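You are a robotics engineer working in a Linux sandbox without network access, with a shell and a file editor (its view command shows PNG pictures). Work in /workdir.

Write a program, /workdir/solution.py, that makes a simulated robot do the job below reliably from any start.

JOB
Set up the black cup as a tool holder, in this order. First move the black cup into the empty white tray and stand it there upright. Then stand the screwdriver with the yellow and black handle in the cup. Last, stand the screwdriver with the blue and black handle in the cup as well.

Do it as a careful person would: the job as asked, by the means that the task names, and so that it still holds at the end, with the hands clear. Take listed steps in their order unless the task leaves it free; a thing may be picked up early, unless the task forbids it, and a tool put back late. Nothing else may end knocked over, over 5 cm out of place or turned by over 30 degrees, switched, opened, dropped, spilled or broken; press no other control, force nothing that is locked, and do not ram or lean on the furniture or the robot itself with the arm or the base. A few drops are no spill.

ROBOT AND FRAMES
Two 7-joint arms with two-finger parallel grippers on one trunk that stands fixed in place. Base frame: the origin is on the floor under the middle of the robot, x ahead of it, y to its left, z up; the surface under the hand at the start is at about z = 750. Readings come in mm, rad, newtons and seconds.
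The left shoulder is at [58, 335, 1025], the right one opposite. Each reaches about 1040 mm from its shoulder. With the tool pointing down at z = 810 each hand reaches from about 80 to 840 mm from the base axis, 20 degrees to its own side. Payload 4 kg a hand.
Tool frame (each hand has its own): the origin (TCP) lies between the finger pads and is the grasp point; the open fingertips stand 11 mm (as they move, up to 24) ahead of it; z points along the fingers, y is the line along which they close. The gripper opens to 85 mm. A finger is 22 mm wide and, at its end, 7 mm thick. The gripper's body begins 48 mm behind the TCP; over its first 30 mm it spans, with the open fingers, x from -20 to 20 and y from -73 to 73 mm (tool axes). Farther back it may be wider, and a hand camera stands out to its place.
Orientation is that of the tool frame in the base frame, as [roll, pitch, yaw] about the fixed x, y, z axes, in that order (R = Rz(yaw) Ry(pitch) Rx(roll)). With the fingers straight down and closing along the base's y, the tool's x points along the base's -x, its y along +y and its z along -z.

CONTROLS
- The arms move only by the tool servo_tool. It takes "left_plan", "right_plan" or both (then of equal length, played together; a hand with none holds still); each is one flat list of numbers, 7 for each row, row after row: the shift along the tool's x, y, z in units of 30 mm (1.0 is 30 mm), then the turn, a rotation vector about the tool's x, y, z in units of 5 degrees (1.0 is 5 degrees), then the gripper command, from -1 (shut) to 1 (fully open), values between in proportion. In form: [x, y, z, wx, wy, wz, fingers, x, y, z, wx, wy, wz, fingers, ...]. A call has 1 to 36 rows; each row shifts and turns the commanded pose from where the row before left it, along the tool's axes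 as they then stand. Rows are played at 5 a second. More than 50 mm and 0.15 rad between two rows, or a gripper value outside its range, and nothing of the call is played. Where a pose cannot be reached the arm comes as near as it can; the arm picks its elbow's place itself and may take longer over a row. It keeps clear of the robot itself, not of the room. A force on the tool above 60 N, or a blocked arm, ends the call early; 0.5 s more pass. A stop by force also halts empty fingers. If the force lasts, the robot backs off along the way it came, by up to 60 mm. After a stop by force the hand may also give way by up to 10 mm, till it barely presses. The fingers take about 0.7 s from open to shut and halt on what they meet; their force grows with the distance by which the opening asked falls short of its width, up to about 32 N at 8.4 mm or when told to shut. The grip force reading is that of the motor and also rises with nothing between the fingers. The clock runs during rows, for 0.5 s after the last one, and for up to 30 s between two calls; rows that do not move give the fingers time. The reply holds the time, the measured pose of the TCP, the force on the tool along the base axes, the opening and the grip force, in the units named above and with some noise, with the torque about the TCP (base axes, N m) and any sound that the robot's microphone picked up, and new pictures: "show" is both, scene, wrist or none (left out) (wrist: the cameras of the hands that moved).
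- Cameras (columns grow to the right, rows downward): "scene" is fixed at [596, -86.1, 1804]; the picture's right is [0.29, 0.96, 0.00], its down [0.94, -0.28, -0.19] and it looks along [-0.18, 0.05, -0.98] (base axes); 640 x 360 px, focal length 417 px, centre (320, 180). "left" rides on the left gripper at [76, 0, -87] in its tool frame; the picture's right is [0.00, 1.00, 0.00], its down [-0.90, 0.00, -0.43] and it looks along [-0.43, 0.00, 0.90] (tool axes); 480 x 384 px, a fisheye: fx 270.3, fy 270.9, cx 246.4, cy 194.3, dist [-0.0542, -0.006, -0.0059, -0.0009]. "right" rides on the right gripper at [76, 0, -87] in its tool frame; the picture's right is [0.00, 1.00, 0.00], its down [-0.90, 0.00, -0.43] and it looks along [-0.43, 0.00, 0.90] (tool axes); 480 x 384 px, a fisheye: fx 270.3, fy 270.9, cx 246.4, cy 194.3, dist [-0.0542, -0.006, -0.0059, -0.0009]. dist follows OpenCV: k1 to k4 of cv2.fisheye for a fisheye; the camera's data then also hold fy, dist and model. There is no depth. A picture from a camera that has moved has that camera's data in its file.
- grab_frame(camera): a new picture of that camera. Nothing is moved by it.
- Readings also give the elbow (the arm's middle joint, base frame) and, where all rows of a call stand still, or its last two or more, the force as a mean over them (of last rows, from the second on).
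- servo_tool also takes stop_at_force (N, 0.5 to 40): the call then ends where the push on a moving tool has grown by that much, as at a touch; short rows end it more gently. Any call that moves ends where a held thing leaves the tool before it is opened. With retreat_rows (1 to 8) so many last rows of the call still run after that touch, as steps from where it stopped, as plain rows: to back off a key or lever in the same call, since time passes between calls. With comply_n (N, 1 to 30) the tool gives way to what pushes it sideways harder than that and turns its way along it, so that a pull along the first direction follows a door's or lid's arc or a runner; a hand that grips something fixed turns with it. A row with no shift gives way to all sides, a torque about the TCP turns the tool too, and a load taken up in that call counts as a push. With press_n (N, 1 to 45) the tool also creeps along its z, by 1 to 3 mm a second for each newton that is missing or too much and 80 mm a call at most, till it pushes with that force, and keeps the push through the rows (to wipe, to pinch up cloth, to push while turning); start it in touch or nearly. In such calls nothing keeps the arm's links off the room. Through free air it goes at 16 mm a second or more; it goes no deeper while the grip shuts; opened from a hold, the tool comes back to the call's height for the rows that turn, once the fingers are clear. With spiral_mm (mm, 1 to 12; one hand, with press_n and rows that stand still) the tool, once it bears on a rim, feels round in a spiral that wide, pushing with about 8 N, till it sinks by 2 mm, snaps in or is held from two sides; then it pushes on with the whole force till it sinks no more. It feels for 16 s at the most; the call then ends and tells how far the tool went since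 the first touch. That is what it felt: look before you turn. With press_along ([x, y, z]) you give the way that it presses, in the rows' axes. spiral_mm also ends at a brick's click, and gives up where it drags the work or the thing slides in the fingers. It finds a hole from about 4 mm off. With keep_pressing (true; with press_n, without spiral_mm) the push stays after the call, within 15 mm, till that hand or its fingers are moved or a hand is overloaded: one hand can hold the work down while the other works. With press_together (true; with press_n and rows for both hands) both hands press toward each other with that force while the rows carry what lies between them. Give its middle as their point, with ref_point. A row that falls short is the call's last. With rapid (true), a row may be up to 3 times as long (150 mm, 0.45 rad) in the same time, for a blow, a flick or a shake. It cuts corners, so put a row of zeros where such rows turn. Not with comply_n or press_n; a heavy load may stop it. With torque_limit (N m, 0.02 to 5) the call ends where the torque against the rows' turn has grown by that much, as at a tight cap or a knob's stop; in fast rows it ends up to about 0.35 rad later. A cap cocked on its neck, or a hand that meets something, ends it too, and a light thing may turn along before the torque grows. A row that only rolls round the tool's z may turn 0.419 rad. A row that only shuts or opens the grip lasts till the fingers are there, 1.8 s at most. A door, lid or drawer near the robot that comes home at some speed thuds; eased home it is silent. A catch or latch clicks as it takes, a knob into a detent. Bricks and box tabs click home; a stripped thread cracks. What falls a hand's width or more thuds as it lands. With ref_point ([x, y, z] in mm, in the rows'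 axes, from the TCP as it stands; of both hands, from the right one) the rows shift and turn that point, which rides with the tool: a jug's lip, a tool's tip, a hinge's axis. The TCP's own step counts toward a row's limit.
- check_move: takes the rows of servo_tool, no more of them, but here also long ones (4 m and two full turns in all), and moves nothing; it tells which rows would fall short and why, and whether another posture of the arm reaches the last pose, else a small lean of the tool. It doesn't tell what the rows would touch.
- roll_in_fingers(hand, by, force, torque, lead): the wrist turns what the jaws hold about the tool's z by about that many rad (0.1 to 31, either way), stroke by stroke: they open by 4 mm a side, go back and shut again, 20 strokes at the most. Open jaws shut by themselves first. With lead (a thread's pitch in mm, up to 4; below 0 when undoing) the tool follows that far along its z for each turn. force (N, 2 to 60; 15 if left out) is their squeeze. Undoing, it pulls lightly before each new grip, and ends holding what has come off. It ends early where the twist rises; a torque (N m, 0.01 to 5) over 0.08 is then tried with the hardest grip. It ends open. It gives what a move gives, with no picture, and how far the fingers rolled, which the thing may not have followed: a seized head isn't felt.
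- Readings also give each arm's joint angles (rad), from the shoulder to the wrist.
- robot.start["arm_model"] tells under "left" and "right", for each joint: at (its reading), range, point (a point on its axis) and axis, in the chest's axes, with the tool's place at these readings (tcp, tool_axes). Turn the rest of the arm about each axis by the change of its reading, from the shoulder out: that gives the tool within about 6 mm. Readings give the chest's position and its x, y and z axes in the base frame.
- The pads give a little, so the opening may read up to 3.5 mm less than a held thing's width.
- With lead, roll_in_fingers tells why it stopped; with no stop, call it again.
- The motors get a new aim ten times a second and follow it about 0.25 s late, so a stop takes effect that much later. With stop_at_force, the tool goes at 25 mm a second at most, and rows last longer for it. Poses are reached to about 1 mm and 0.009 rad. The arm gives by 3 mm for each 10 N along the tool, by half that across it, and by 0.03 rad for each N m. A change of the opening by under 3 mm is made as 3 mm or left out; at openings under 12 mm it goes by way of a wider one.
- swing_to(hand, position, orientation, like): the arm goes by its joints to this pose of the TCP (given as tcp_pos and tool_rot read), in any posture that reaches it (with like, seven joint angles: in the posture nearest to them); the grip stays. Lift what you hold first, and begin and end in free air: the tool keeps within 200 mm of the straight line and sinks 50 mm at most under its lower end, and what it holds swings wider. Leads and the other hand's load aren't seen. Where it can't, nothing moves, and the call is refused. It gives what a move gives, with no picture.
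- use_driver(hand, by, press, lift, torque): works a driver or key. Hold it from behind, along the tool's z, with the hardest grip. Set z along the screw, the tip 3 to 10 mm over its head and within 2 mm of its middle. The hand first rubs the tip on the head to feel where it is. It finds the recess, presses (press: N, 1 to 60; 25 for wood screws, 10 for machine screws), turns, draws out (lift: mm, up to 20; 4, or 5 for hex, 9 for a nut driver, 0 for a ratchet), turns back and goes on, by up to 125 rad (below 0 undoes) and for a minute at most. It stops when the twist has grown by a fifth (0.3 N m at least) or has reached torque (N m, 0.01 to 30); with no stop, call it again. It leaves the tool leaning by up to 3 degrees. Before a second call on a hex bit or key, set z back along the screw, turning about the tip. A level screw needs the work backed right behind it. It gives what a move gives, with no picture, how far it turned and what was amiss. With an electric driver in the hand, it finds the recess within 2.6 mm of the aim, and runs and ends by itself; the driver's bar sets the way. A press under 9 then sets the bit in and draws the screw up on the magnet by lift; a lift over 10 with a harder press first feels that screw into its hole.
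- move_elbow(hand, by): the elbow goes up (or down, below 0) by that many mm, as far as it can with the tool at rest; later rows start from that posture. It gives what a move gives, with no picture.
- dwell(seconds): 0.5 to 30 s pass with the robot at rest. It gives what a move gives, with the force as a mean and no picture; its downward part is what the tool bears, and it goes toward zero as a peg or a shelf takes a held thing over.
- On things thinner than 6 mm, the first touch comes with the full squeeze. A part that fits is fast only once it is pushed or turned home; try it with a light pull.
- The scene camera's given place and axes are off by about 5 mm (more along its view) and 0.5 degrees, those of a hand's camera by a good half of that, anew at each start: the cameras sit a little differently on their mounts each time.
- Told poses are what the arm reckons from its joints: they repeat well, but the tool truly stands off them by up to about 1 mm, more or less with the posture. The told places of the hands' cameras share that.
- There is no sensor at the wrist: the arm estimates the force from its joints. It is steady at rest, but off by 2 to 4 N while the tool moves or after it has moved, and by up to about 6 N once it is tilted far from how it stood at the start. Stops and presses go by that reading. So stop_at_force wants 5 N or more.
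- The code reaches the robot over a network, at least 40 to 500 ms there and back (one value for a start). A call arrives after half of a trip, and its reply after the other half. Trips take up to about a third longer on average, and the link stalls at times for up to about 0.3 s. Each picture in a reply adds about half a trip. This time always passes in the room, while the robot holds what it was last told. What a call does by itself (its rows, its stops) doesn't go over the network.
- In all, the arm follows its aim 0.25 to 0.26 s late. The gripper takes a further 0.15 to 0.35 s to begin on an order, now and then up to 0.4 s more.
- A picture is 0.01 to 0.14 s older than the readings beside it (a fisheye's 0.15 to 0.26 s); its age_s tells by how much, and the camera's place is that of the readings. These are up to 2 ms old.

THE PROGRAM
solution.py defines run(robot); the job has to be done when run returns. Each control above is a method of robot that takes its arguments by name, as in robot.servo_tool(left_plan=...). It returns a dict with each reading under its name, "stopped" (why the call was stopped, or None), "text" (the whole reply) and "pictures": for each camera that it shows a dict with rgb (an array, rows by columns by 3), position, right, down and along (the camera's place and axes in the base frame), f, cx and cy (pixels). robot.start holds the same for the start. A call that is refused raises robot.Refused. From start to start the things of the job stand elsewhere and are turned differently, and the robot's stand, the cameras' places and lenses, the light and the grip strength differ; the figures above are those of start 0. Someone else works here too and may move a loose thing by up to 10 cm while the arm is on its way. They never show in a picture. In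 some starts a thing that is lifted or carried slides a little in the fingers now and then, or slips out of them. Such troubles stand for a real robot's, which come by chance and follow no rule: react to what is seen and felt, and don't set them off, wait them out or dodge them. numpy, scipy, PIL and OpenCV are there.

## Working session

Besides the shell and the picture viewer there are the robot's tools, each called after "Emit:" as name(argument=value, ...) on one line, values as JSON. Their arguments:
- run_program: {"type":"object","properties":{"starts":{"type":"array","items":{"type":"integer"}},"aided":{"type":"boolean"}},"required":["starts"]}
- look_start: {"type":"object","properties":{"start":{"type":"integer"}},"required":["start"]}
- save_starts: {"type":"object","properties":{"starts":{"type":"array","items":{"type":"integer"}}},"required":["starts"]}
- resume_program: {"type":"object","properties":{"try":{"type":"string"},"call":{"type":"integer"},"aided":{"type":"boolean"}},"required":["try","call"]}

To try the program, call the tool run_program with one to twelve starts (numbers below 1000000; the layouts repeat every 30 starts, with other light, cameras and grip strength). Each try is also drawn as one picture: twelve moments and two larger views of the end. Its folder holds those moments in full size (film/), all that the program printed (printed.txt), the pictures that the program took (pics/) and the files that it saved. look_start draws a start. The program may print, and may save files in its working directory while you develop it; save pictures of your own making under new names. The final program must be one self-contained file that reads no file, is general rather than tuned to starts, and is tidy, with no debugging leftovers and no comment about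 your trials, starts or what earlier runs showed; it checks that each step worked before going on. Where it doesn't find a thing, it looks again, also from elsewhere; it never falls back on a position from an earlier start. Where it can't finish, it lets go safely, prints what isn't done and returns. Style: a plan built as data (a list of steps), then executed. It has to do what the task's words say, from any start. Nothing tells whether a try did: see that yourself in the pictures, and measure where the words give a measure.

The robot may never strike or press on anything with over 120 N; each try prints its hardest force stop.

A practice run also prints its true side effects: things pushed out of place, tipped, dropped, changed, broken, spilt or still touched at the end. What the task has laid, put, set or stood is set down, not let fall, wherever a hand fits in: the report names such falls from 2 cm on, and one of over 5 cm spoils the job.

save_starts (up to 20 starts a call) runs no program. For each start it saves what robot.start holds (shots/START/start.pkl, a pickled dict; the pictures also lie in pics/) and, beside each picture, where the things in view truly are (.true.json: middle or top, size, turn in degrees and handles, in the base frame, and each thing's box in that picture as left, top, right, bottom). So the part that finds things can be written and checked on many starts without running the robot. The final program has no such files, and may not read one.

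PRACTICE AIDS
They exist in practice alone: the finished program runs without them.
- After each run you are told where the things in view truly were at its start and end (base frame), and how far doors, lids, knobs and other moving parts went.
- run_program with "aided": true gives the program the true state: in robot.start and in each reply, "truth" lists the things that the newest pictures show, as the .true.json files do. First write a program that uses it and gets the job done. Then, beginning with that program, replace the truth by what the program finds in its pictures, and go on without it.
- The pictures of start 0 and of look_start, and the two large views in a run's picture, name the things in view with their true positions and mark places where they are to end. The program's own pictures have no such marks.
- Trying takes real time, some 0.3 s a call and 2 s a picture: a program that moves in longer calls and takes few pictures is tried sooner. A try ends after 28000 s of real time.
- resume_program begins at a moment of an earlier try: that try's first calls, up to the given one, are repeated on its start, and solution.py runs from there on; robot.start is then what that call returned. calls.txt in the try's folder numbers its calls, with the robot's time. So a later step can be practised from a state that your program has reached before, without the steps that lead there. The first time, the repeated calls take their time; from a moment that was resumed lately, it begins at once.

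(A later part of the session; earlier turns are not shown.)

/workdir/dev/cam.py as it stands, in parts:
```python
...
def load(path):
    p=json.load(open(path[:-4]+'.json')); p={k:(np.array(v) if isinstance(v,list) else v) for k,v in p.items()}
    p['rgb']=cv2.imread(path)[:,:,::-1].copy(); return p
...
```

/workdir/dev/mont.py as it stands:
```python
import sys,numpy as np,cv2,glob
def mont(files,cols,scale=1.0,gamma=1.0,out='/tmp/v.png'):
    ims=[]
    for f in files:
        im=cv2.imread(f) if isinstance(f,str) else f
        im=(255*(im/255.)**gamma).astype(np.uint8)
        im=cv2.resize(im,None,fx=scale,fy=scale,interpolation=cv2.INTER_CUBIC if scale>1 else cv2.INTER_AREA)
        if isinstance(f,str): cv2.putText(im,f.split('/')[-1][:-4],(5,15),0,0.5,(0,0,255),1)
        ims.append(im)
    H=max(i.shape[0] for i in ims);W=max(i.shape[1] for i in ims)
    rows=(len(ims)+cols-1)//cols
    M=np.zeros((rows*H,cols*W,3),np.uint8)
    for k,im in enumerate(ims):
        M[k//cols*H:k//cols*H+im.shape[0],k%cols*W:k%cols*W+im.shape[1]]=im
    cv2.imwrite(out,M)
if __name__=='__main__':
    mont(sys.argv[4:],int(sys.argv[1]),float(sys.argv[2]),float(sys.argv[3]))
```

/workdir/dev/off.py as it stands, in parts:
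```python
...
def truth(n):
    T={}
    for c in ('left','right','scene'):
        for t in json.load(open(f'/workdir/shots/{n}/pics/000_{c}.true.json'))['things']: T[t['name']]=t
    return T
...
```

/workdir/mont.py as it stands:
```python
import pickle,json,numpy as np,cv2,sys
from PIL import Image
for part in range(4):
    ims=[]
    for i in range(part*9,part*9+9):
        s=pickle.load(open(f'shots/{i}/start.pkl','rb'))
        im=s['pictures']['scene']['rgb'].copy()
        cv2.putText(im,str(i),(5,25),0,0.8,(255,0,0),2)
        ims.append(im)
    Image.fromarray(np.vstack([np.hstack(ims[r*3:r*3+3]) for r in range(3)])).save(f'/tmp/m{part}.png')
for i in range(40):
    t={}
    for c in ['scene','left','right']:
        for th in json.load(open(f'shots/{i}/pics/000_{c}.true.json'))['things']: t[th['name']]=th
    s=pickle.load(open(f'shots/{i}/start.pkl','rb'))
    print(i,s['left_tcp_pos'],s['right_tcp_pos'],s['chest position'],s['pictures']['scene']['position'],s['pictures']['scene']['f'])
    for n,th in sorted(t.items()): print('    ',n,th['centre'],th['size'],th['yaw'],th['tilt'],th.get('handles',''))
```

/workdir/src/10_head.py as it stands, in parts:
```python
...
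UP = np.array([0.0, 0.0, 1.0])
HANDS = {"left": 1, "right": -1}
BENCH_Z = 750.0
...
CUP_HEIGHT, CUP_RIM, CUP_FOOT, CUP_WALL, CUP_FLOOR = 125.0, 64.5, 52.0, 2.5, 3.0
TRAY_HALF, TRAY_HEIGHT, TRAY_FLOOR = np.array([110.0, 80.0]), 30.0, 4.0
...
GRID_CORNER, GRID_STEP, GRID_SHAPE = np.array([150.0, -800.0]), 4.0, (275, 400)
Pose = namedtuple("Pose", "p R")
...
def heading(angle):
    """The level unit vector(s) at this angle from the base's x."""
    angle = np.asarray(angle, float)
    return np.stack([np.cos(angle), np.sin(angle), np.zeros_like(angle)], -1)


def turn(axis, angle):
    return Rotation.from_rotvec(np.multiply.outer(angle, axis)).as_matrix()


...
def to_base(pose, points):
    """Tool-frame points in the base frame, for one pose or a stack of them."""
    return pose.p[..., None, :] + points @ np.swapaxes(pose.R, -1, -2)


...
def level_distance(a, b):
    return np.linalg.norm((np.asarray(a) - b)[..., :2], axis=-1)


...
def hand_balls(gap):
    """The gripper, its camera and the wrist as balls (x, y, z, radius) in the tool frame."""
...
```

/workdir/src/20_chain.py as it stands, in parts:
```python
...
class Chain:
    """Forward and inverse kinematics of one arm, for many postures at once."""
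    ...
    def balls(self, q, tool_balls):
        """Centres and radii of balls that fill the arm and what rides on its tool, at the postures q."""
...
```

```bash
cd /workdir && cat > src/30_view.py <<'E'
# ---------------------------------------------------------------- pictures

class View:
    """One picture as maps of brightness and colour, which are read at points of the base frame."""

    def __init__(self, picture, blockers):
        self.picture = picture
        self.eye = np.array(picture["position"], float)
        self.frame = np.column_stack([picture["right"], picture["down"], picture["along"]])
        rgb = cv2.GaussianBlur(picture["rgb"].astype(np.float32), (0, 0), 0.7)
        self.open = self.unblocked(rgb.shape[:2], blockers)
        red, green, blue = np.moveaxis(rgb / self.tint(rgb), -1, 0)
        self.maps = {"bright": np.log((red + green + blue) / 3 + 8),
                     "yellow": (np.minimum(red, green + 25) - blue) / (red + 30),
                     "blue": (blue - np.maximum(red, green - 20)) / (blue + 30)}

    def project(self, points):
        """Columns and rows of the points, far outside the picture for those behind the camera."""
        picture = self.picture
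        x, y, z = np.moveaxis((points - self.eye) @ self.frame, -1, 0)
        scale = 1 / np.maximum(z, 1e-3)
        if picture.get("model") == "fisheye":
            radius = np.hypot(x, y) + 1e-9
            angle = np.arctan2(radius, z)
            bent = angle * np.polyval([*picture["dist"][::-1], 1], angle * angle)
            scale = np.where(angle < 0.95, bent, 10) / radius
        return picture["cx"] + picture["f"] * x * scale, picture["cy"] + picture.get("fy", picture["f"]) * y * scale

    def pixel_size(self, point):
        return np.linalg.norm(point - self.eye, axis=-1) / self.picture["f"]

    def unblocked(self, shape, blockers):
        """A map that is 1 where the picture is clear of the robot's balls and NaN elsewhere."""
        clear = np.ones(shape, np.uint8)
        centres, radii = blockers
        for column, row, radius in zip(*self.project(centres), radii / self.pixel_size(centres)):
            if max(abs(column), abs(row)) < 1500:
                cv2.circle(clear, (int(column), int(row)), int(radius + 2), 0, -1)
        return np.where(clear, 1, np.nan).astype(np.float32)

    def read(self, image, points):
        """The image's values at the points; NaN where they are hidden or out of the picture."""
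        columns, rows = (part.astype(np.float32).reshape(-1, part.shape[-1]) for part in self.project(points))
        image = image * self.open
        values = [cv2.remap(image, columns[first:first + 30000], rows[first:first + 30000], cv2.INTER_LINEAR,
                            borderValue=np.nan) for first in range(0, len(rows), 30000)]
        return np.concatenate(values).reshape(points.shape[:-1])

    def at(self, name, points):
        return self.read(self.maps[name], points)

    def tint(self, rgb):
        """The colour cast, taken from the bench, which is grey."""
        points = grid_points(BENCH_Z)[40:220:3, 80:320:3]
        shares = [self.read((rgb[..., k] + 5) / (rgb.mean(-1) + 5), points) for k in range(3)]
        return np.nanmedian(shares, (1, 2)).astype(np.float32) if np.isfinite(shares).sum() > 60 else np.float32(1)


def grid_points(z):
    cells = np.stack(np.meshgrid(*map(np.arange, GRID_SHAPE), indexing="ij"), -1)
    return np.dstack([GRID_CORNER + GRID_STEP * cells, np.full(GRID_SHAPE, z)])


E
cat >> dev/off.py <<'E'
def blockers(rd,start,cam):
    C=[];Rr=[]
    for k in HANDS:
        ch=Chain(start['arm_model'][k],np.array(start['chest position']))
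        hb=hand_balls(rd[k+'_finger_gap'])
        if k==cam:
            pose=Pose(np.array(rd[k+'_tcp_pos']),Rotation.from_euler('xyz',rd[k+'_tool_rot']).as_matrix()); hb=hb[(hb[:,2]>-80)]
            C.append(to_base(pose,hb[:,:3])); Rr.append(hb[:,3])
        else:
            c,r=ch.balls(np.array([rd[k+'_joint angles']]),hb); C.append(c[0]); Rr.append(r)
    return np.vstack(C),np.concatenate(Rr)
def start_views(n):
    s=pickle.load(open(f'/workdir/shots/{n}/start.pkl','rb'))
    return [View(s['pictures'][c],blockers(s,s,c)) for c in ('scene','left','right')]
sys.path.insert(0,'/workdir/dev'); from mont import mont
E
cat > /tmp/t2.py <<'E'
exec(open('/workdir/dev/off.py').read())
ims=[]
for n in range(int(sys.argv[1]),int(sys.argv[2])):
    v=start_views(n)[0]; P=grid_points(785.)
    g=np.exp(v.at('bright',P)); b=v.at('blue',P); y=v.at('yellow',P)
    im=np.dstack([np.clip(g*0.5+np.clip(b,0,1)*700,0,255),np.clip(g*.5+np.clip(y,0,1)*400,0,255),np.clip(g*.5+np.clip(y,0,1)*400,0,255)])
    im=np.nan_to_num(im,nan=0).astype(np.uint8)[::-1,::-1].copy(); cv2.putText(im,str(n),(5,15),0,.5,(0,0,255)); ims.append(im)
mont(ims,4,1.0)
E
python3 /tmp/t2.py 0 20
```

```text
(no output)
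```

View /tmp/v.png

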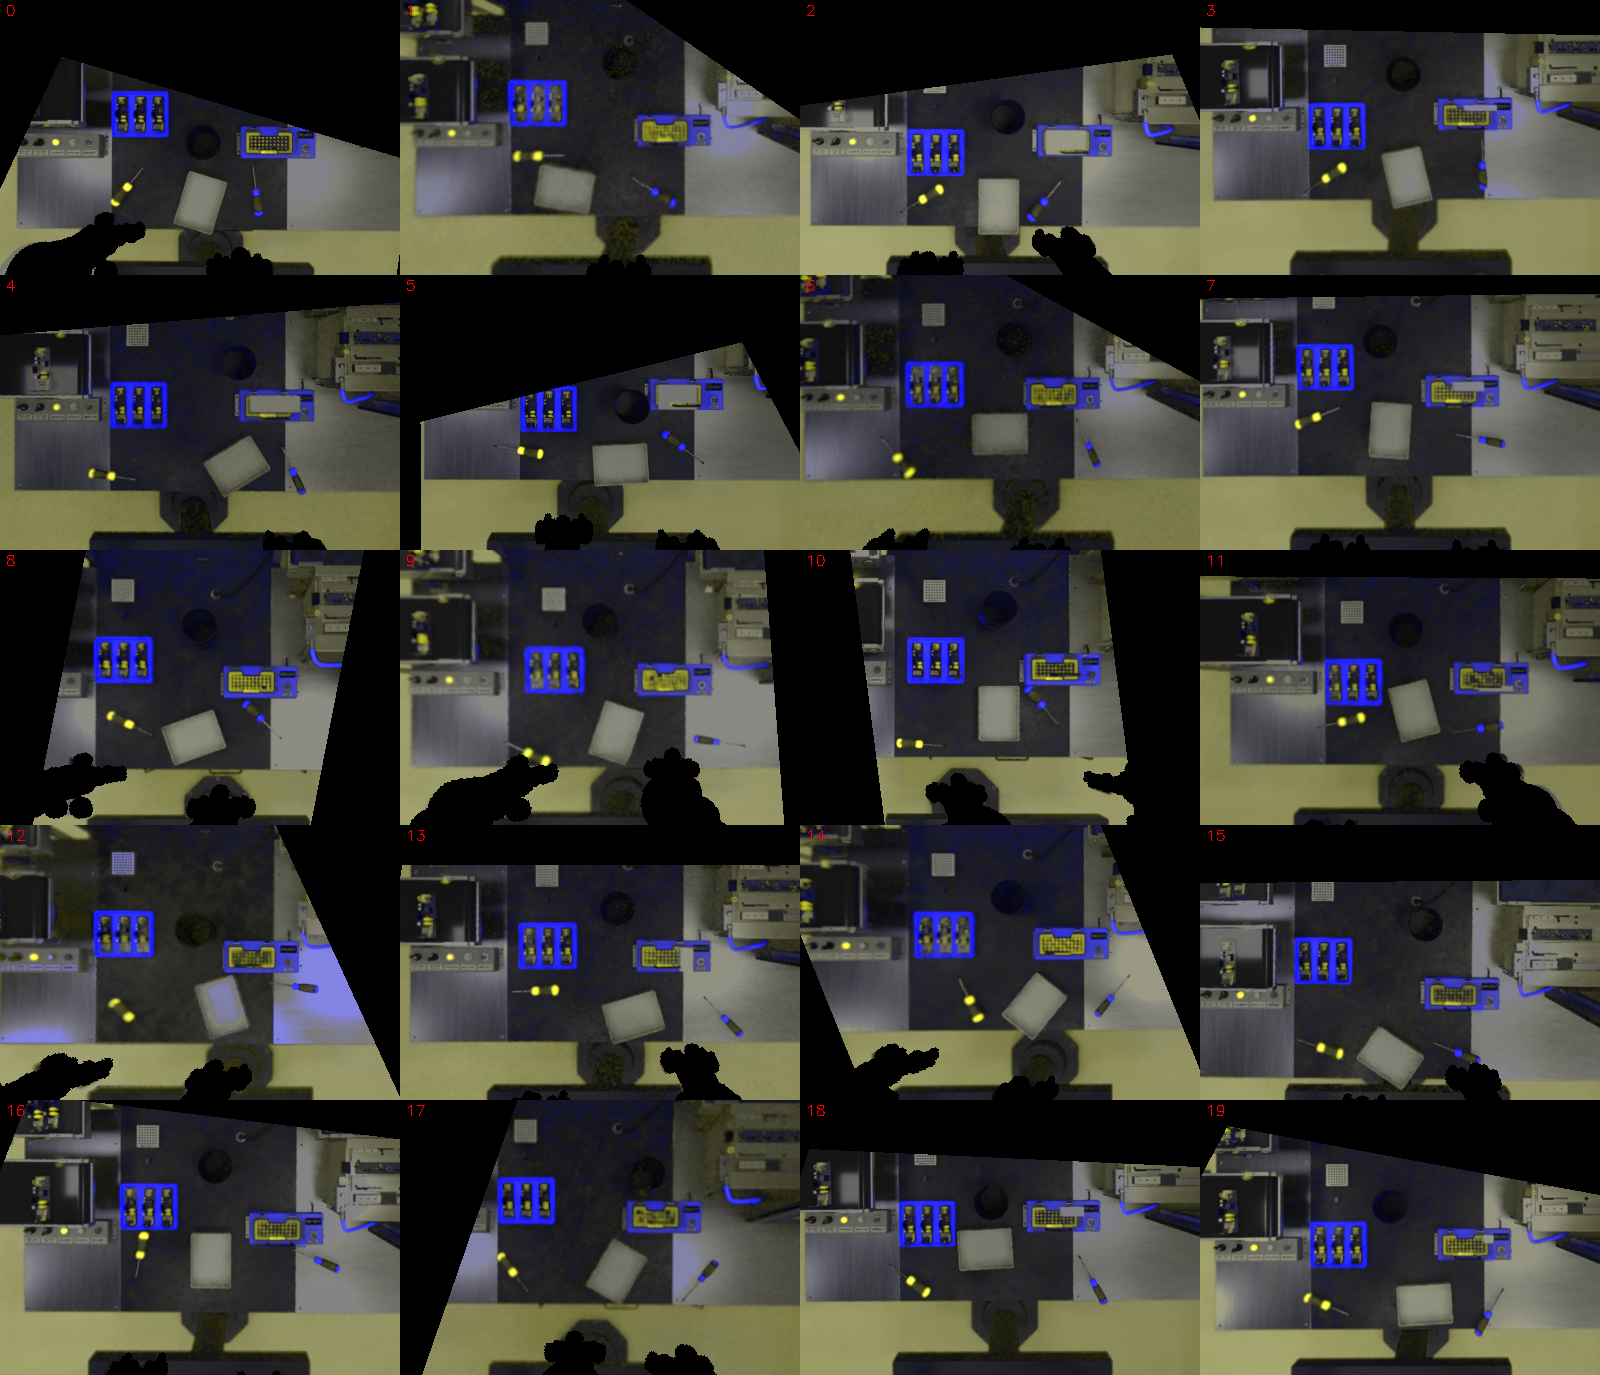

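```bash
cd /workdir && cat > /tmp/t3.py <<'E'
exec(open('/workdir/dev/off.py').read())
names=set()
for n in range(40):
    T=truth(n); names|=set(T)
    if n<30: print(n,[(k,T[k]['centre'],T[k]['yaw']) for k in ('tester hood','board tray') if k in T])
print(names)
for n in range(40):
    T=truth(n)
    for k in list(names):
        if k in T and k not in('cup','parts tray') and 'screwdriver' not in k: print(n,T[k]); names.discard(k)
E
python3 /tmp/t3.py; ls runs/004_start0/pics runs/005_start15/pics runs/006_start0/pics | grep png | tr '\n' ' '; python3 dev/mont.py 4 0.85 0.75 runs/004_start0/pics/*right.png  runs/006_start0/pics/*right.png
```

```text
0 []
000_left.png 000_right.png 000_scene.png 002_left.png 004_left.png 008_right.png 010_right.png 018_right.png 020_right.png 023_right.png 024_scene.png 026_right.png 032_right.png 033_left.png 034_scene.png 000_left.png 000_right.png 000_scene.png 003_right.png 004_scene.png 006_right.png 009_right.png 011_right.png 014_right.png 017_right.png 020_right.png 022_right.png 025_right.png 028_left.png 031_left.png 000_left.png 000_right.png 000_scene.png 004_right.png 006_right.png 009_right.png 011_right.png 013_right.png Traceback (most recent call last):
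  File "/tmp/t3.py", line 5, in <module>
    if n<30: print(n,[(k,T[k]['centre'],T[k]['yaw']) for k in ('tester hood','board tray') if k in T])
                                        ~~~~^^^^^^^
KeyError: 'yaw'
```

View /tmp/v.png

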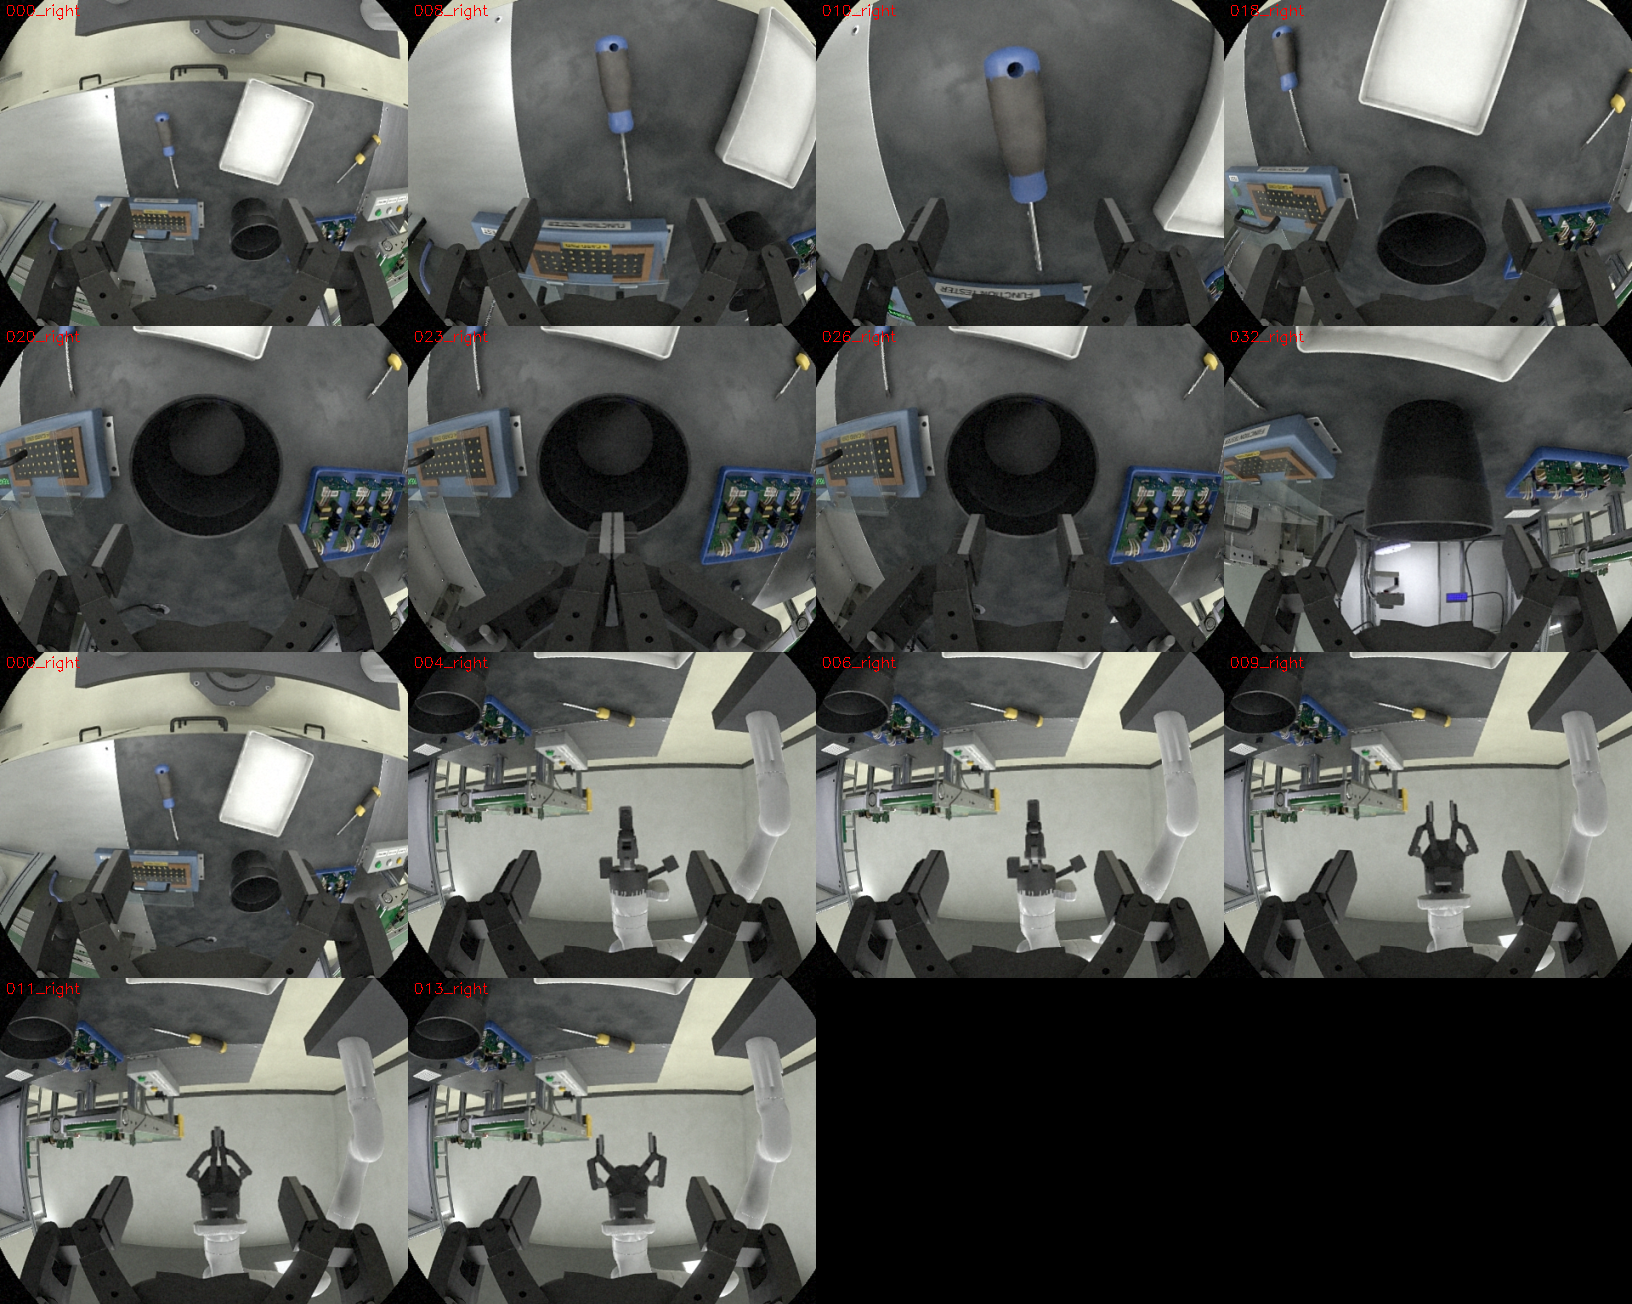

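```bash
cd /workdir && cat > /tmp/t3.py <<'E'
exec(open('/workdir/dev/off.py').read())
names=set()
for n in range(40):
    T=truth(n); names|=set(T)
    if n<30: print(n,[(k[:1],T[k]['centre'],T[k].get('yaw'),T[k].get('handles')) for k in ('tester hood','board tray') if k in T],end=' | ')
print(names)
for n in range(40):
    T=truth(n)
    for k in list(names):
        if k in T and k not in('cup','parts tray') and 'screwdriver' not in k: print(n,T[k]); names.discard(k)
E
python3 /tmp/t3.py; python3 - <<'E'
import sys; sys.path.insert(0,'/workdir/dev'); from cam import *; from mont import mont
import pickle
L=pickle.load(open('/workdir/runs/007_start0/log.pkl','rb'))
a=L[2]['pic']['rgb'][:,:,::-1][20:200,280:440]; b=load('/workdir/runs/004_start0/pics/032_right.png')['rgb'][:,:,::-1][80:260,0:160]; c=load('/workdir/runs/004_start0/pics/018_right.png')['rgb'][:,:,::-1][150:330,0:160]
mont([a,b,c],3,3.4,0.7)
E
```

```text
0 [] | 1 [('t', [723.0, -265.0, 837.0], None, [[693.0, -265.0, 890.0]])] | 2 [('t', [673.0, -265.0, 837.0], None, [[643.0, -265.0, 890.0]])] | 3 [] | 4 [('t', [723.0, -265.0, 837.0], None, [[693.0, -265.0, 890.0]])] | 5 [] | 6 [] | 7 [] | 8 [] | 9 [('t', [723.0, -265.0, 837.0], None, [[693.0, -265.0, 890.0]])] | 10 [] | 11 [('t', [723.0, -315.0, 837.0], None, [[693.0, -315.0, 890.0]])] | 12 [('t', [723.0, -215.0, 837.0], None, [[693.0, -215.0, 890.0]])] | 13 [('t', [723.0, -265.0, 837.0], None, [[693.0, -265.0, 890.0]])] | 14 [] | 15 [('t', [573.0, -215.0, 837.0], None, [[543.0, -215.0, 890.0]])] | 16 [('t', [723.0, -315.0, 837.0], None, [[693.0, -315.0, 890.0]])] | 17 [] | 18 [] | 19 [] | 20 [('t', [723.0, -265.0, 837.0], None, [[693.0, -265.0, 890.0]])] | 21 [] | 22 [('t', [673.0, -315.0, 837.0], None, [[643.0, -315.0, 890.0]])] | 23 [('t', [673.0, -265.0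, 837.0], None, [[643.0, -265.0, 890.0]])] | 24 [('t', [773.0, -215.0, 837.0], None, [[743.0, -215.0, 890.0]])] | 25 [] | 26 [('t', [723.0, -215.0, 837.0], None, [[693.0, -215.0, 890.0]])] | 27 [('b', [729.0, 205.0, 761.0], -90.0, None)] | 28 [] | 29 [] | {'parts tray', 'tester hood', 'cross screwdriver', 'power board', 'cup', 'plug-in relay', 'board tray', 'flat screwdriver', 'test button'}
1 {'name': 'tester hood', 'centre': [723.0, -265.0, 837.0], 'handles': [[693.0, -265.0, 890.0]], 'moves': 'turns', 'axis': [0.0, 1.0, 0.0], 'pivot': [778.0, -265.0, 791.0], 'now': -0.0, 'shut_open': [0.0, 92.0], 'box': [263, 216, 330, 276]}
2 {'name': 'power board', 'centre': [626.0, 255.0, 781.0], 'size': [50.0, 150.0, 55.0], 'yaw': -92.0, 'tilt': 0, 'foot_top_z': [754.0, 809.0], 'box': [367, 228, 393, 286]}
5 {'name': 'plug-in relay', 'centre': [734.0, 194.0, 771.0], 'size': [16.0, 21.0, 19.0], 'yaw': -92.0, 'tilt': 0, 'foot_top_z': [762.0, 781.0], 'box': [380, 324, 390, 336]}
9 {'name': 'test button', 'centre': [705.0, -410.0, 794.0], 'handles': [[705.0, -410.0, 798.0]], 'moves': 'slides', 'axis': [0.0, 0.0, -1.0], 'now': -0.0, 'shut_open': [0.0, 3.0]}
27 {'name': 'board tray', 'centre': [729.0, 205.0, 761.0], 'size': [225.0, 180.0, 22.0], 'yaw': -90.0, 'tilt': 0, 'foot_top_z': [750.0, 772.0], 'box': [379, 136, 458, 214]}
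```

View /tmp/v.png

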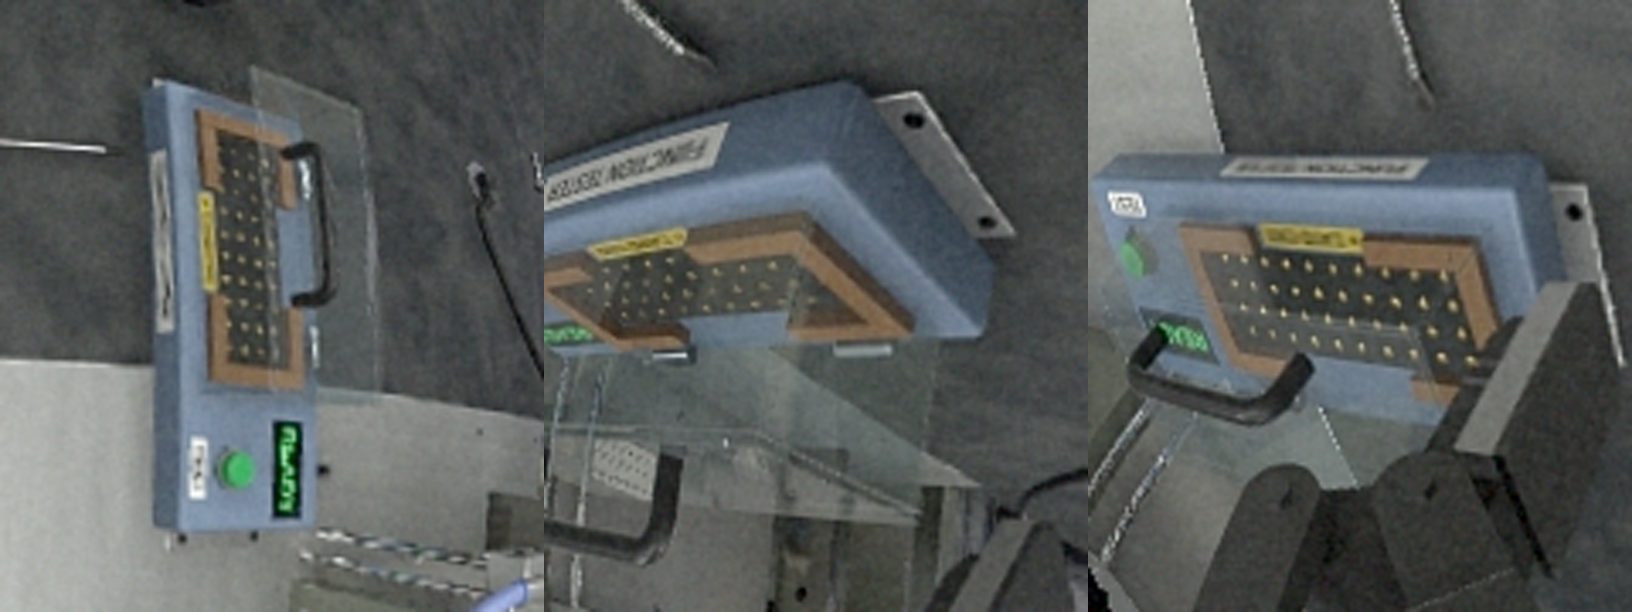

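```bash
cd /workdir && python3 - <<'E'
s=open('src/30_view.py').read()
s=s.replace('''        red, green, blue = np.moveaxis(rgb / self.tint(rgb), -1, 0)
''','''        tint = self.tint(rgb)
        red, green, blue = np.moveaxis(np.minimum(rgb / tint, 245 / tint.max()), -1, 0)
''')
open('src/30_view.py','w').write(s)
E
cat > src/35_find.py <<'E'
# ---------------------------------------------------------------- finding things

def level_grid(xs, ys, *more):
    return np.stack(np.meshgrid(xs, ys, *more, indexing="ij"), -1).reshape(-1, 2 + len(more)).astype(float)


def agreement(votes, least=0.6):
    """The mean of votes in -1..1 (last axis); hidden ones count as 0 once fewer than `least` of them are seen."""
    seen = np.isfinite(votes)
    return np.where(seen, votes, 0).sum(-1) / np.maximum(seen.sum(-1), least * votes.shape[-1])


def climb(score, start, spread, rounds=7):
    """The parameters near `start` with the highest score, and that score."""
    best, rng = np.array(start, float), np.random.default_rng(0)
    for narrowing in 0.62 ** np.arange(rounds):
        trials = best + np.vstack([0 * best, narrowing * np.multiply(spread, rng.normal(size=(40 * len(best), len(best))))])
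        values = score(trials)
        best = trials[values.argmax()]
    return best, values.max()


def peaks(score, trials, count, apart):
    """The best few trials that lie apart from each other."""
    values = np.concatenate([score(trials[first:first + 4000]) for first in range(0, len(trials), 4000)])
    found = []
    for _ in range(count):
        found.append(trials[values.argmax()])
        values[level_distance(trials, found[-1]) < apart] = -np.inf
    return found


def outline_votes(view, name, outline, outward, reach, full):
    """Whether the map is higher just inside each outline point than just outside it, by `full`."""
    step = view.at(name, outline - reach * outward) - view.at(name, outline + reach * outward)
    return np.clip(step / full, -1, 1)


def box_outline(half, z, count):
    """Points round a level rectangle at the origin, and the outward direction at each."""
    along = np.linspace(-0.85, 0.85, count)[:, None]
    sides = [(heading(k * np.pi / 2), heading((k + 1) * np.pi / 2), half[k % 2], half[1 - k % 2]) for k in range(4)]
    return (np.vstack([out * far + across * wide * along + z * UP for out, across, far, wide in sides]),
            np.repeat([out for out, *_ in sides], count, 0))


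def find_fixture(views, half, z, ys):
    """The middle of a blue fixture of this half size that stands square to the robot, or None."""
    outline, outward = box_outline(half, z, 10)

    def score(trials, reach):
        points = np.pad(trials, ((0, 0), (0, 1)))[:, None] + outline
        return agreement(np.hstack([outline_votes(view, "blue", points, outward, reach, 0.15) for view in views]), 0.3)

    start = peaks(lambda trials: score(trials, 9), level_grid(np.arange(420, 1000, 10), np.arange(*ys, 10)), 1, 0)[0]
    middle, value = climb(lambda trials: score(trials, 9) + score(trials, 5), start, [6, 6], 4)
    return middle, value / 2


def tray_score(view, trials, reach, count=10):
    outline, outward = box_outline(TRAY_HALF, BENCH_Z + TRAY_HEIGHT, count)
    spin = np.swapaxes(turn(UP, trials[:, 2]), 1, 2)
    points, outward = (trials * [1, 1, 0])[:, None] + outline @ spin, outward @ spin
    inside, outside = view.at("bright", points - reach * outward), view.at("bright", points + reach * outward)
    white = np.clip((inside - view.grey - 0.3) / 0.3, 0, 1)
    return agreement(np.clip((inside - outside) / 0.35, -1, 1) * white)


def cup_score(view, feet, reach, count=36):
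    outward = heading(np.arange(count) * 2 * np.pi / count)
    rim = feet[:, None] + (CUP_RIM - 1.5) * outward + CUP_HEIGHT * UP
    inside, outside = view.at("bright", rim - reach * outward), view.at("bright", rim + reach * outward)
    black = np.clip((view.grey + 0.15 - inside) / 0.3, 0, 1)
    return agreement(np.clip((outside - inside) / 0.3, -1, 1) * black)


def on_plane(trials, z):
    return np.column_stack([trials[:, :2], np.full(len(trials), z)])


def sight_tray(view, near=None):
    xs, ys = (np.arange(220, 800, 12), np.arange(-360, 360, 12)) if near is None else \
        (near[0] + np.arange(-120, 121, 12), near[1] + np.arange(-120, 121, 12))
    reach = max(3.0, 1.5 * view.pixel_size(np.array([xs.mean(), ys.mean(), BENCH_Z])))
    fits = []
    for start in peaks(lambda trials: tray_score(view, trials, 13, 4), level_grid(xs, ys, np.radians(np.arange(0, 180, 12))), 3, 60):
        start = climb(lambda trials: tray_score(view, trials, 12) + tray_score(view, trials, 6), start, [8, 8, 0.08], 4)[0]
        fits.append(climb(lambda trials: tray_score(view, trials, reach), start, [3, 3, 0.03], 4))
    return max(fits, key=lambda fit: fit[1])


def sight_cup(view, z, near=None):
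    xs, ys = (np.arange(250, 1120, 8), np.arange(-420, 420, 8)) if near is None else \
        (near[0] + np.arange(-120, 121, 6), near[1] + np.arange(-120, 121, 6))
    fits = []
    for start in peaks(lambda trials: cup_score(view, on_plane(trials, z), 9, 20), level_grid(xs, ys), 3, 40):
        reach = max(2.5, 1.5 * view.pixel_size(np.r_[start, z + CUP_HEIGHT]))
        fits.append(climb(lambda trials: (cup_score(view, on_plane(trials, z), reach) + cup_score(view, on_plane(trials, z), 2 * reach)) / 2, start, [5, 5], 6))
    return max(fits, key=lambda fit: fit[1])


E
python3 - <<'E'
s=open('/workdir/src/30_view.py').read()
s=s.replace('''(blue + 30)}
''','''(blue + 30)}
        mat = self.at("bright", grid_points(BENCH_Z)[60:200:2, 140:260:2])
        self.grey = np.nanmedian(mat) if np.isfinite(mat).sum() > 60 else np.median(self.maps["bright"])
''')
open('/workdir/src/30_view.py','w').write(s)
E
cat > /tmp/t4.py <<'E'
exec(open('/workdir/dev/off.py').read())
F={}
for n in range(40):
    V=start_views(n); T=truth(n); t0=time.time()
    te=find_fixture(V,[60,148],788,(-520,-100)); bo=find_fixture(V,[90,112],770,(60,420)); t1=time.time(); F[n]=(te[0],bo[0])
    out='%2d te %s %.2f %s bo %s %.2f |'%(n,te[0],te[1],te[0]-T['tester hood']['centre'][:2] if 'tester hood' in T else '',bo[0],bo[1])
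    for v in V:
        p,s=sight_tray(v); out+=' %.0f(%.2f)'%(level_distance(p[:2],T['parts tray']['centre'][:2]),s)
    out+=' |'; t2=time.time()
    for v in V:
        p,s=sight_cup(v,750.); out+=' %.0f(%.2f)'%(level_distance(p[:2],T['cup']['centre'][:2]),s)
    print(out,'%.1f %.1f %.1f'%(t1-t0,t2-t1,time.time()-t2) if n<2 else '')
pickle.dump(F,open('/tmp/F.pkl','wb'))
E
python3 /tmp/t4.py
```

```text
 0 te [ 672.6 -309.6] 0.39  bo [949.2 243. ] 0.45 | 9(1.00) 5(1.00) 8(1.00) | 12(1.00) 483(0.61) 10(0.82) 0.2 0.8 0.3
 1 te [ 727.7 -300.2] 0.49 [  4.7 -35.2] bo [831.3 254.4] 0.72 | 3(1.00) 6(1.00) 3(0.94) | 2(0.99) 169(0.46) 362(0.63) 0.2 0.7 0.2
 2 te [ 676.  -300.6] 0.47 [  3.  -35.6] bo [621.6 255.2] 0.64 | 7(1.00) 3(0.85) 3(0.92) | 9(0.88) 101(0.54) 2(0.93) 
 3 te [ 816.6 -300.5] 0.47  bo [722.  256.2] 0.66 | 12(1.00) 5(0.97) 4(0.96) | 13(1.00) 143(0.71) 139(0.70) 
 4 te [ 726.3 -306.3] 0.43 [  3.3 -41.3] bo [722.5 247.2] 0.65 | 9(0.96) 11(0.98) 4(0.97) | 1(0.79) 147(0.56) 125(0.58) 
 5 te [ 765.9 -347.5] 0.47  bo [703.7 203.6] 0.76 | 8(0.91) 8(0.93) 1(0.93) | 8(0.82) 91(0.36) 5(1.00) 
 6 te [ 769.6 -254.6] 0.60  bo [804.8 265.6] 0.72 | 8(1.00) 4(1.00) 9(1.00) | 7(1.00) 365(0.51) 154(0.80) 
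 7 te [ 782.  -253.1] 0.47  bo [875.8 300.5] 0.57 | 5(1.00) 8(1.00) 4(1.00) | 3(1.00) 137(0.64) 352(0.62) 
 8 te [ 722.5 -245.6] 0.58  bo [808.3 310.5] 0.81 | 11(1.00) 5(1.00) 2(1.00) | 9(0.93) 284(0.50) 126(0.72) 
 9 te [ 723.9 -303.1] 0.63 [  0.9 -38.1] bo [758.8 237.5] 0.46 | 6(1.00) 4(1.00) 3(0.99) | 12(0.87) 150(0.65) 271(0.53) 
10 te [ 772.3 -252.2] 0.54  bo [807.5 254.7] 0.80 | 7(1.00) 2(0.98) 3(1.00) | 8(0.81) 385(0.47) 307(0.74) 
11 te [ 726.3 -359.8] 0.29 [  3.3 -44.8] bo [713.9 248.7] 0.41 | 17(1.00) 13(0.99) 3(1.00) | 18(1.00) 145(0.64) 346(0.55) 
12 te [ 719.6 -250. ] 0.64 [ -3.4 -35. ] bo [808.4 309.8] 0.49 | 14(0.99) 9(0.97) 7(1.00) | 15(0.90) 122(0.55) 115(0.63) 
13 te [ 721.6 -302.7] 0.57 [ -1.4 -37.7] bo [761.3 263.5] 0.55 | 10(1.00) 2(0.95) 3(1.00) | 7(1.00) 144(0.63) 255(0.56) 
14 te [ 767.7 -292. ] 0.52  bo [805.3 272.9] 0.52 | 15(1.00) 3(0.92) 5(0.99) | 20(0.94) 309(0.58) 152(0.69) 
15 te [ 572.3 -250.3] 0.63 [ -0.7 -35.3] bo [700.1 364.6] 0.50 | 8(1.00) 1(0.98) 1(0.94) | 4(0.84) 119(0.64) 137(0.66) 
16 te [ 725.  -349.5] 0.46 [  2.  -34.5] bo [805.3 207.4] 0.60 | 7(1.00) 1(1.00) 4(1.00) | 7(1.00) 153(0.56) 162(0.59) 
17 te [ 778.7 -255.8] 0.61  bo [844.9 295.7] 0.64 | 12(1.00) 10(1.00) 6(0.99) | 4(0.87) 338(0.38) 53(0.76) 
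18 te [ 785.8 -254.3] 0.53  bo [746.4 296.8] 0.59 | 9(1.00) 6(0.98) 7(0.93) | 10(0.96) 3(0.75) 2(0.76) 
19 te [ 673.1 -302.1] 0.59  bo [666.7 251.1] 0.92 | 7(1.00) 5(1.00) 5(1.00) | 11(0.99) 9(0.95) 129(0.63) 
20 te [ 719.8 -306.9] 0.46 [ -3.2 -41.9] bo [753.9 207.7] 0.51 | 20(1.00) 2(0.99) 5(1.00) | 26(0.99) 123(0.66) 137(0.71) 
21 te [ 782.1 -510.6] 0.51  bo [878. 252.] 0.43 | 14(1.00) 10(0.99) 7(1.00) | 20(0.85) 214(0.53) 141(0.63) 
22 te [ 671.1 -343.9] 0.45 [ -1.9 -28.9] bo [709.6 119.3] 0.72 | 8(1.00) 4(1.00) 5(1.00) | 8(1.00) 620(0.44) 44(0.56) 
23 te [ 669.8 -301.9] 0.57 [ -3.2 -36.9] bo [618.7 255.5] 0.66 | 13(1.00) 6(1.00) 5(0.93) | 13(1.00) 5(1.00) 96(0.58) 
24 te [ 769.  -249.7] 0.61 [ -4.  -34.7] bo [887.5 302.2] 0.40 | 11(0.97) 5(1.00) 9(0.98) | 14(0.95) 505(0.63) 306(0.48) 
25 te [ 767.6 -354.2] 0.61  bo [728.7 202. ] 0.88 | 13(0.93) 3(0.98) 6(0.96) | 10(0.98) 119(0.57) 4(0.88) 
26 te [ 724.9 -252. ] 0.66 [  1.9 -37. ] bo [766.2 274.3] 0.50 | 5(1.00) 1(0.69) 3(1.00) | 7(1.00) 10(0.96) 238(0.50) 
27 te [ 722.  -356.5] 0.54  bo [724.3 193.1] 0.75 | 12(1.00) 1(1.00) 4(1.00) | 10(0.80) 130(0.55) 4(0.79) 
28 te [ 770.3 -303.6] 0.51  bo [894.9 248.4] 0.79 | 7(1.00) 6(1.00) 2(0.99) | 5(1.00) 400(0.48) 5(1.00) 
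29 te [ 674.4 -239.4] 0.34  bo [798.4 303.7] 0.52 | 15(1.00) 8(0.99) 5(1.00) | 8(0.92) 369(0.56) 8(0.87) 
30 te [ 671.6 -306.8] 0.53 [ -1.4 -41.8] bo [779.3 249.2] 0.80 | 6(0.99) 7(1.00) 4(0.94) | 7(1.00) 88(0.56) 4(0.95) 
31 te [ 720.7 -300. ] 0.54 [ -2.3 -35. ] bo [826.5 251.7] 0.64 | 6(1.00) 3(1.00) 5(0.99) | 14(1.00) 315(0.40) 364(0.70) 
32 te [ 673.1 -306.9] 0.45 [  0.1 -41.9] bo [619.5 252.6] 0.79 | 7(0.96) 7(0.97) 7(0.98) | 345(0.52) 7(0.81) 5(0.96) 
33 te [ 787.7 -307.6] 0.40  bo [733.  247.7] 0.55 | 14(1.00) 7(0.98) 1(0.93) | 11(1.00) 144(0.63) 317(0.59) 
34 te [ 720.8 -305.7] 0.41  bo [717.8 248.4] 0.56 | 5(1.00) 8(0.97) 10(0.98) | 5(0.99) 281(0.33) 333(0.61) 
35 te [ 769.9 -350.2] 0.58  bo [710.  197.9] 0.87 | 5(0.89) 8(0.98) 1(0.99) | 7(0.71) 430(0.55) 3(0.98) 
36 te [ 777.2 -255. ] 0.47  bo [807.  269.3] 0.60 | 8(1.00) 8(1.00) 3(0.99) | 0(0.99) 275(0.44) 149(0.56) 
37 te [ 779.9 -253.8] 0.52 [  6.9 -38.8] bo [850.9 301.5] 0.49 | 9(1.00) 5(0.98) 1(0.99) | 11(0.99) 78(0.61) 252(0.52) 
38 te [ 715.8 -253. ] 0.50  bo [831.  304.2] 0.66 | 16(1.00) 6(1.00) 10(1.00) | 17(1.00) 137(0.47) 145(0.71) 
39 te [ 693.9 -296.7] 0.42 [-29.1 -31.7] bo [759.5 181.2] 0.80 | 6(1.00) 2(0.99) 3(1.00) | 11(0.91) 145(0.62) 294(0.71) 
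```

```bash
cd /workdir && cat >> dev/off.py <<'E'
def canvas(v,g=0.7):
    im=(255*(v.picture['rgb'][:,:,::-1]/255.)**g).astype(np.uint8).copy(); im[np.isnan(v.open)]=(im[np.isnan(v.open)]*[.8,.8,1.3]).clip(0,255); return im
def dots(im,v,P,c=(0,0,255),r=1):
    for a,b in zip(*v.project(np.asarray(P,float).reshape(-1,3))):
        if abs(a)<2000 and abs(b)<2000: cv2.circle(im,(int(round(a)),int(round(b))),r,c,-1)
def rim(c): return np.r_[c[:2],c[2] if len(c)>2 else 750]+64.5*heading(np.arange(36)*np.pi/18)+125*UP
E
cat > /tmp/t5.py <<'E'
exec(open('/workdir/dev/off.py').read())
ims=[]
for n,k in ((6,2),(17,2),(10,2),(3,1),(8,2),(20,2),(32,0),(35,0),(4,0)):
    v=start_views(n)[k]; T=truth(n); p,s=sight_cup(v,750.); im=canvas(v); dots(im,v,rim(p)); dots(im,v,rim(T['cup']['centre'][:2]),(0,255,0),0); cv2.putText(im,'%d %.2f'%(n,s),(5,15),0,.5,(0,0,255)); ims.append(im)
mont(ims,3,0.85)
E
python3 /tmp/t5.py
```

```text
(no output)
```

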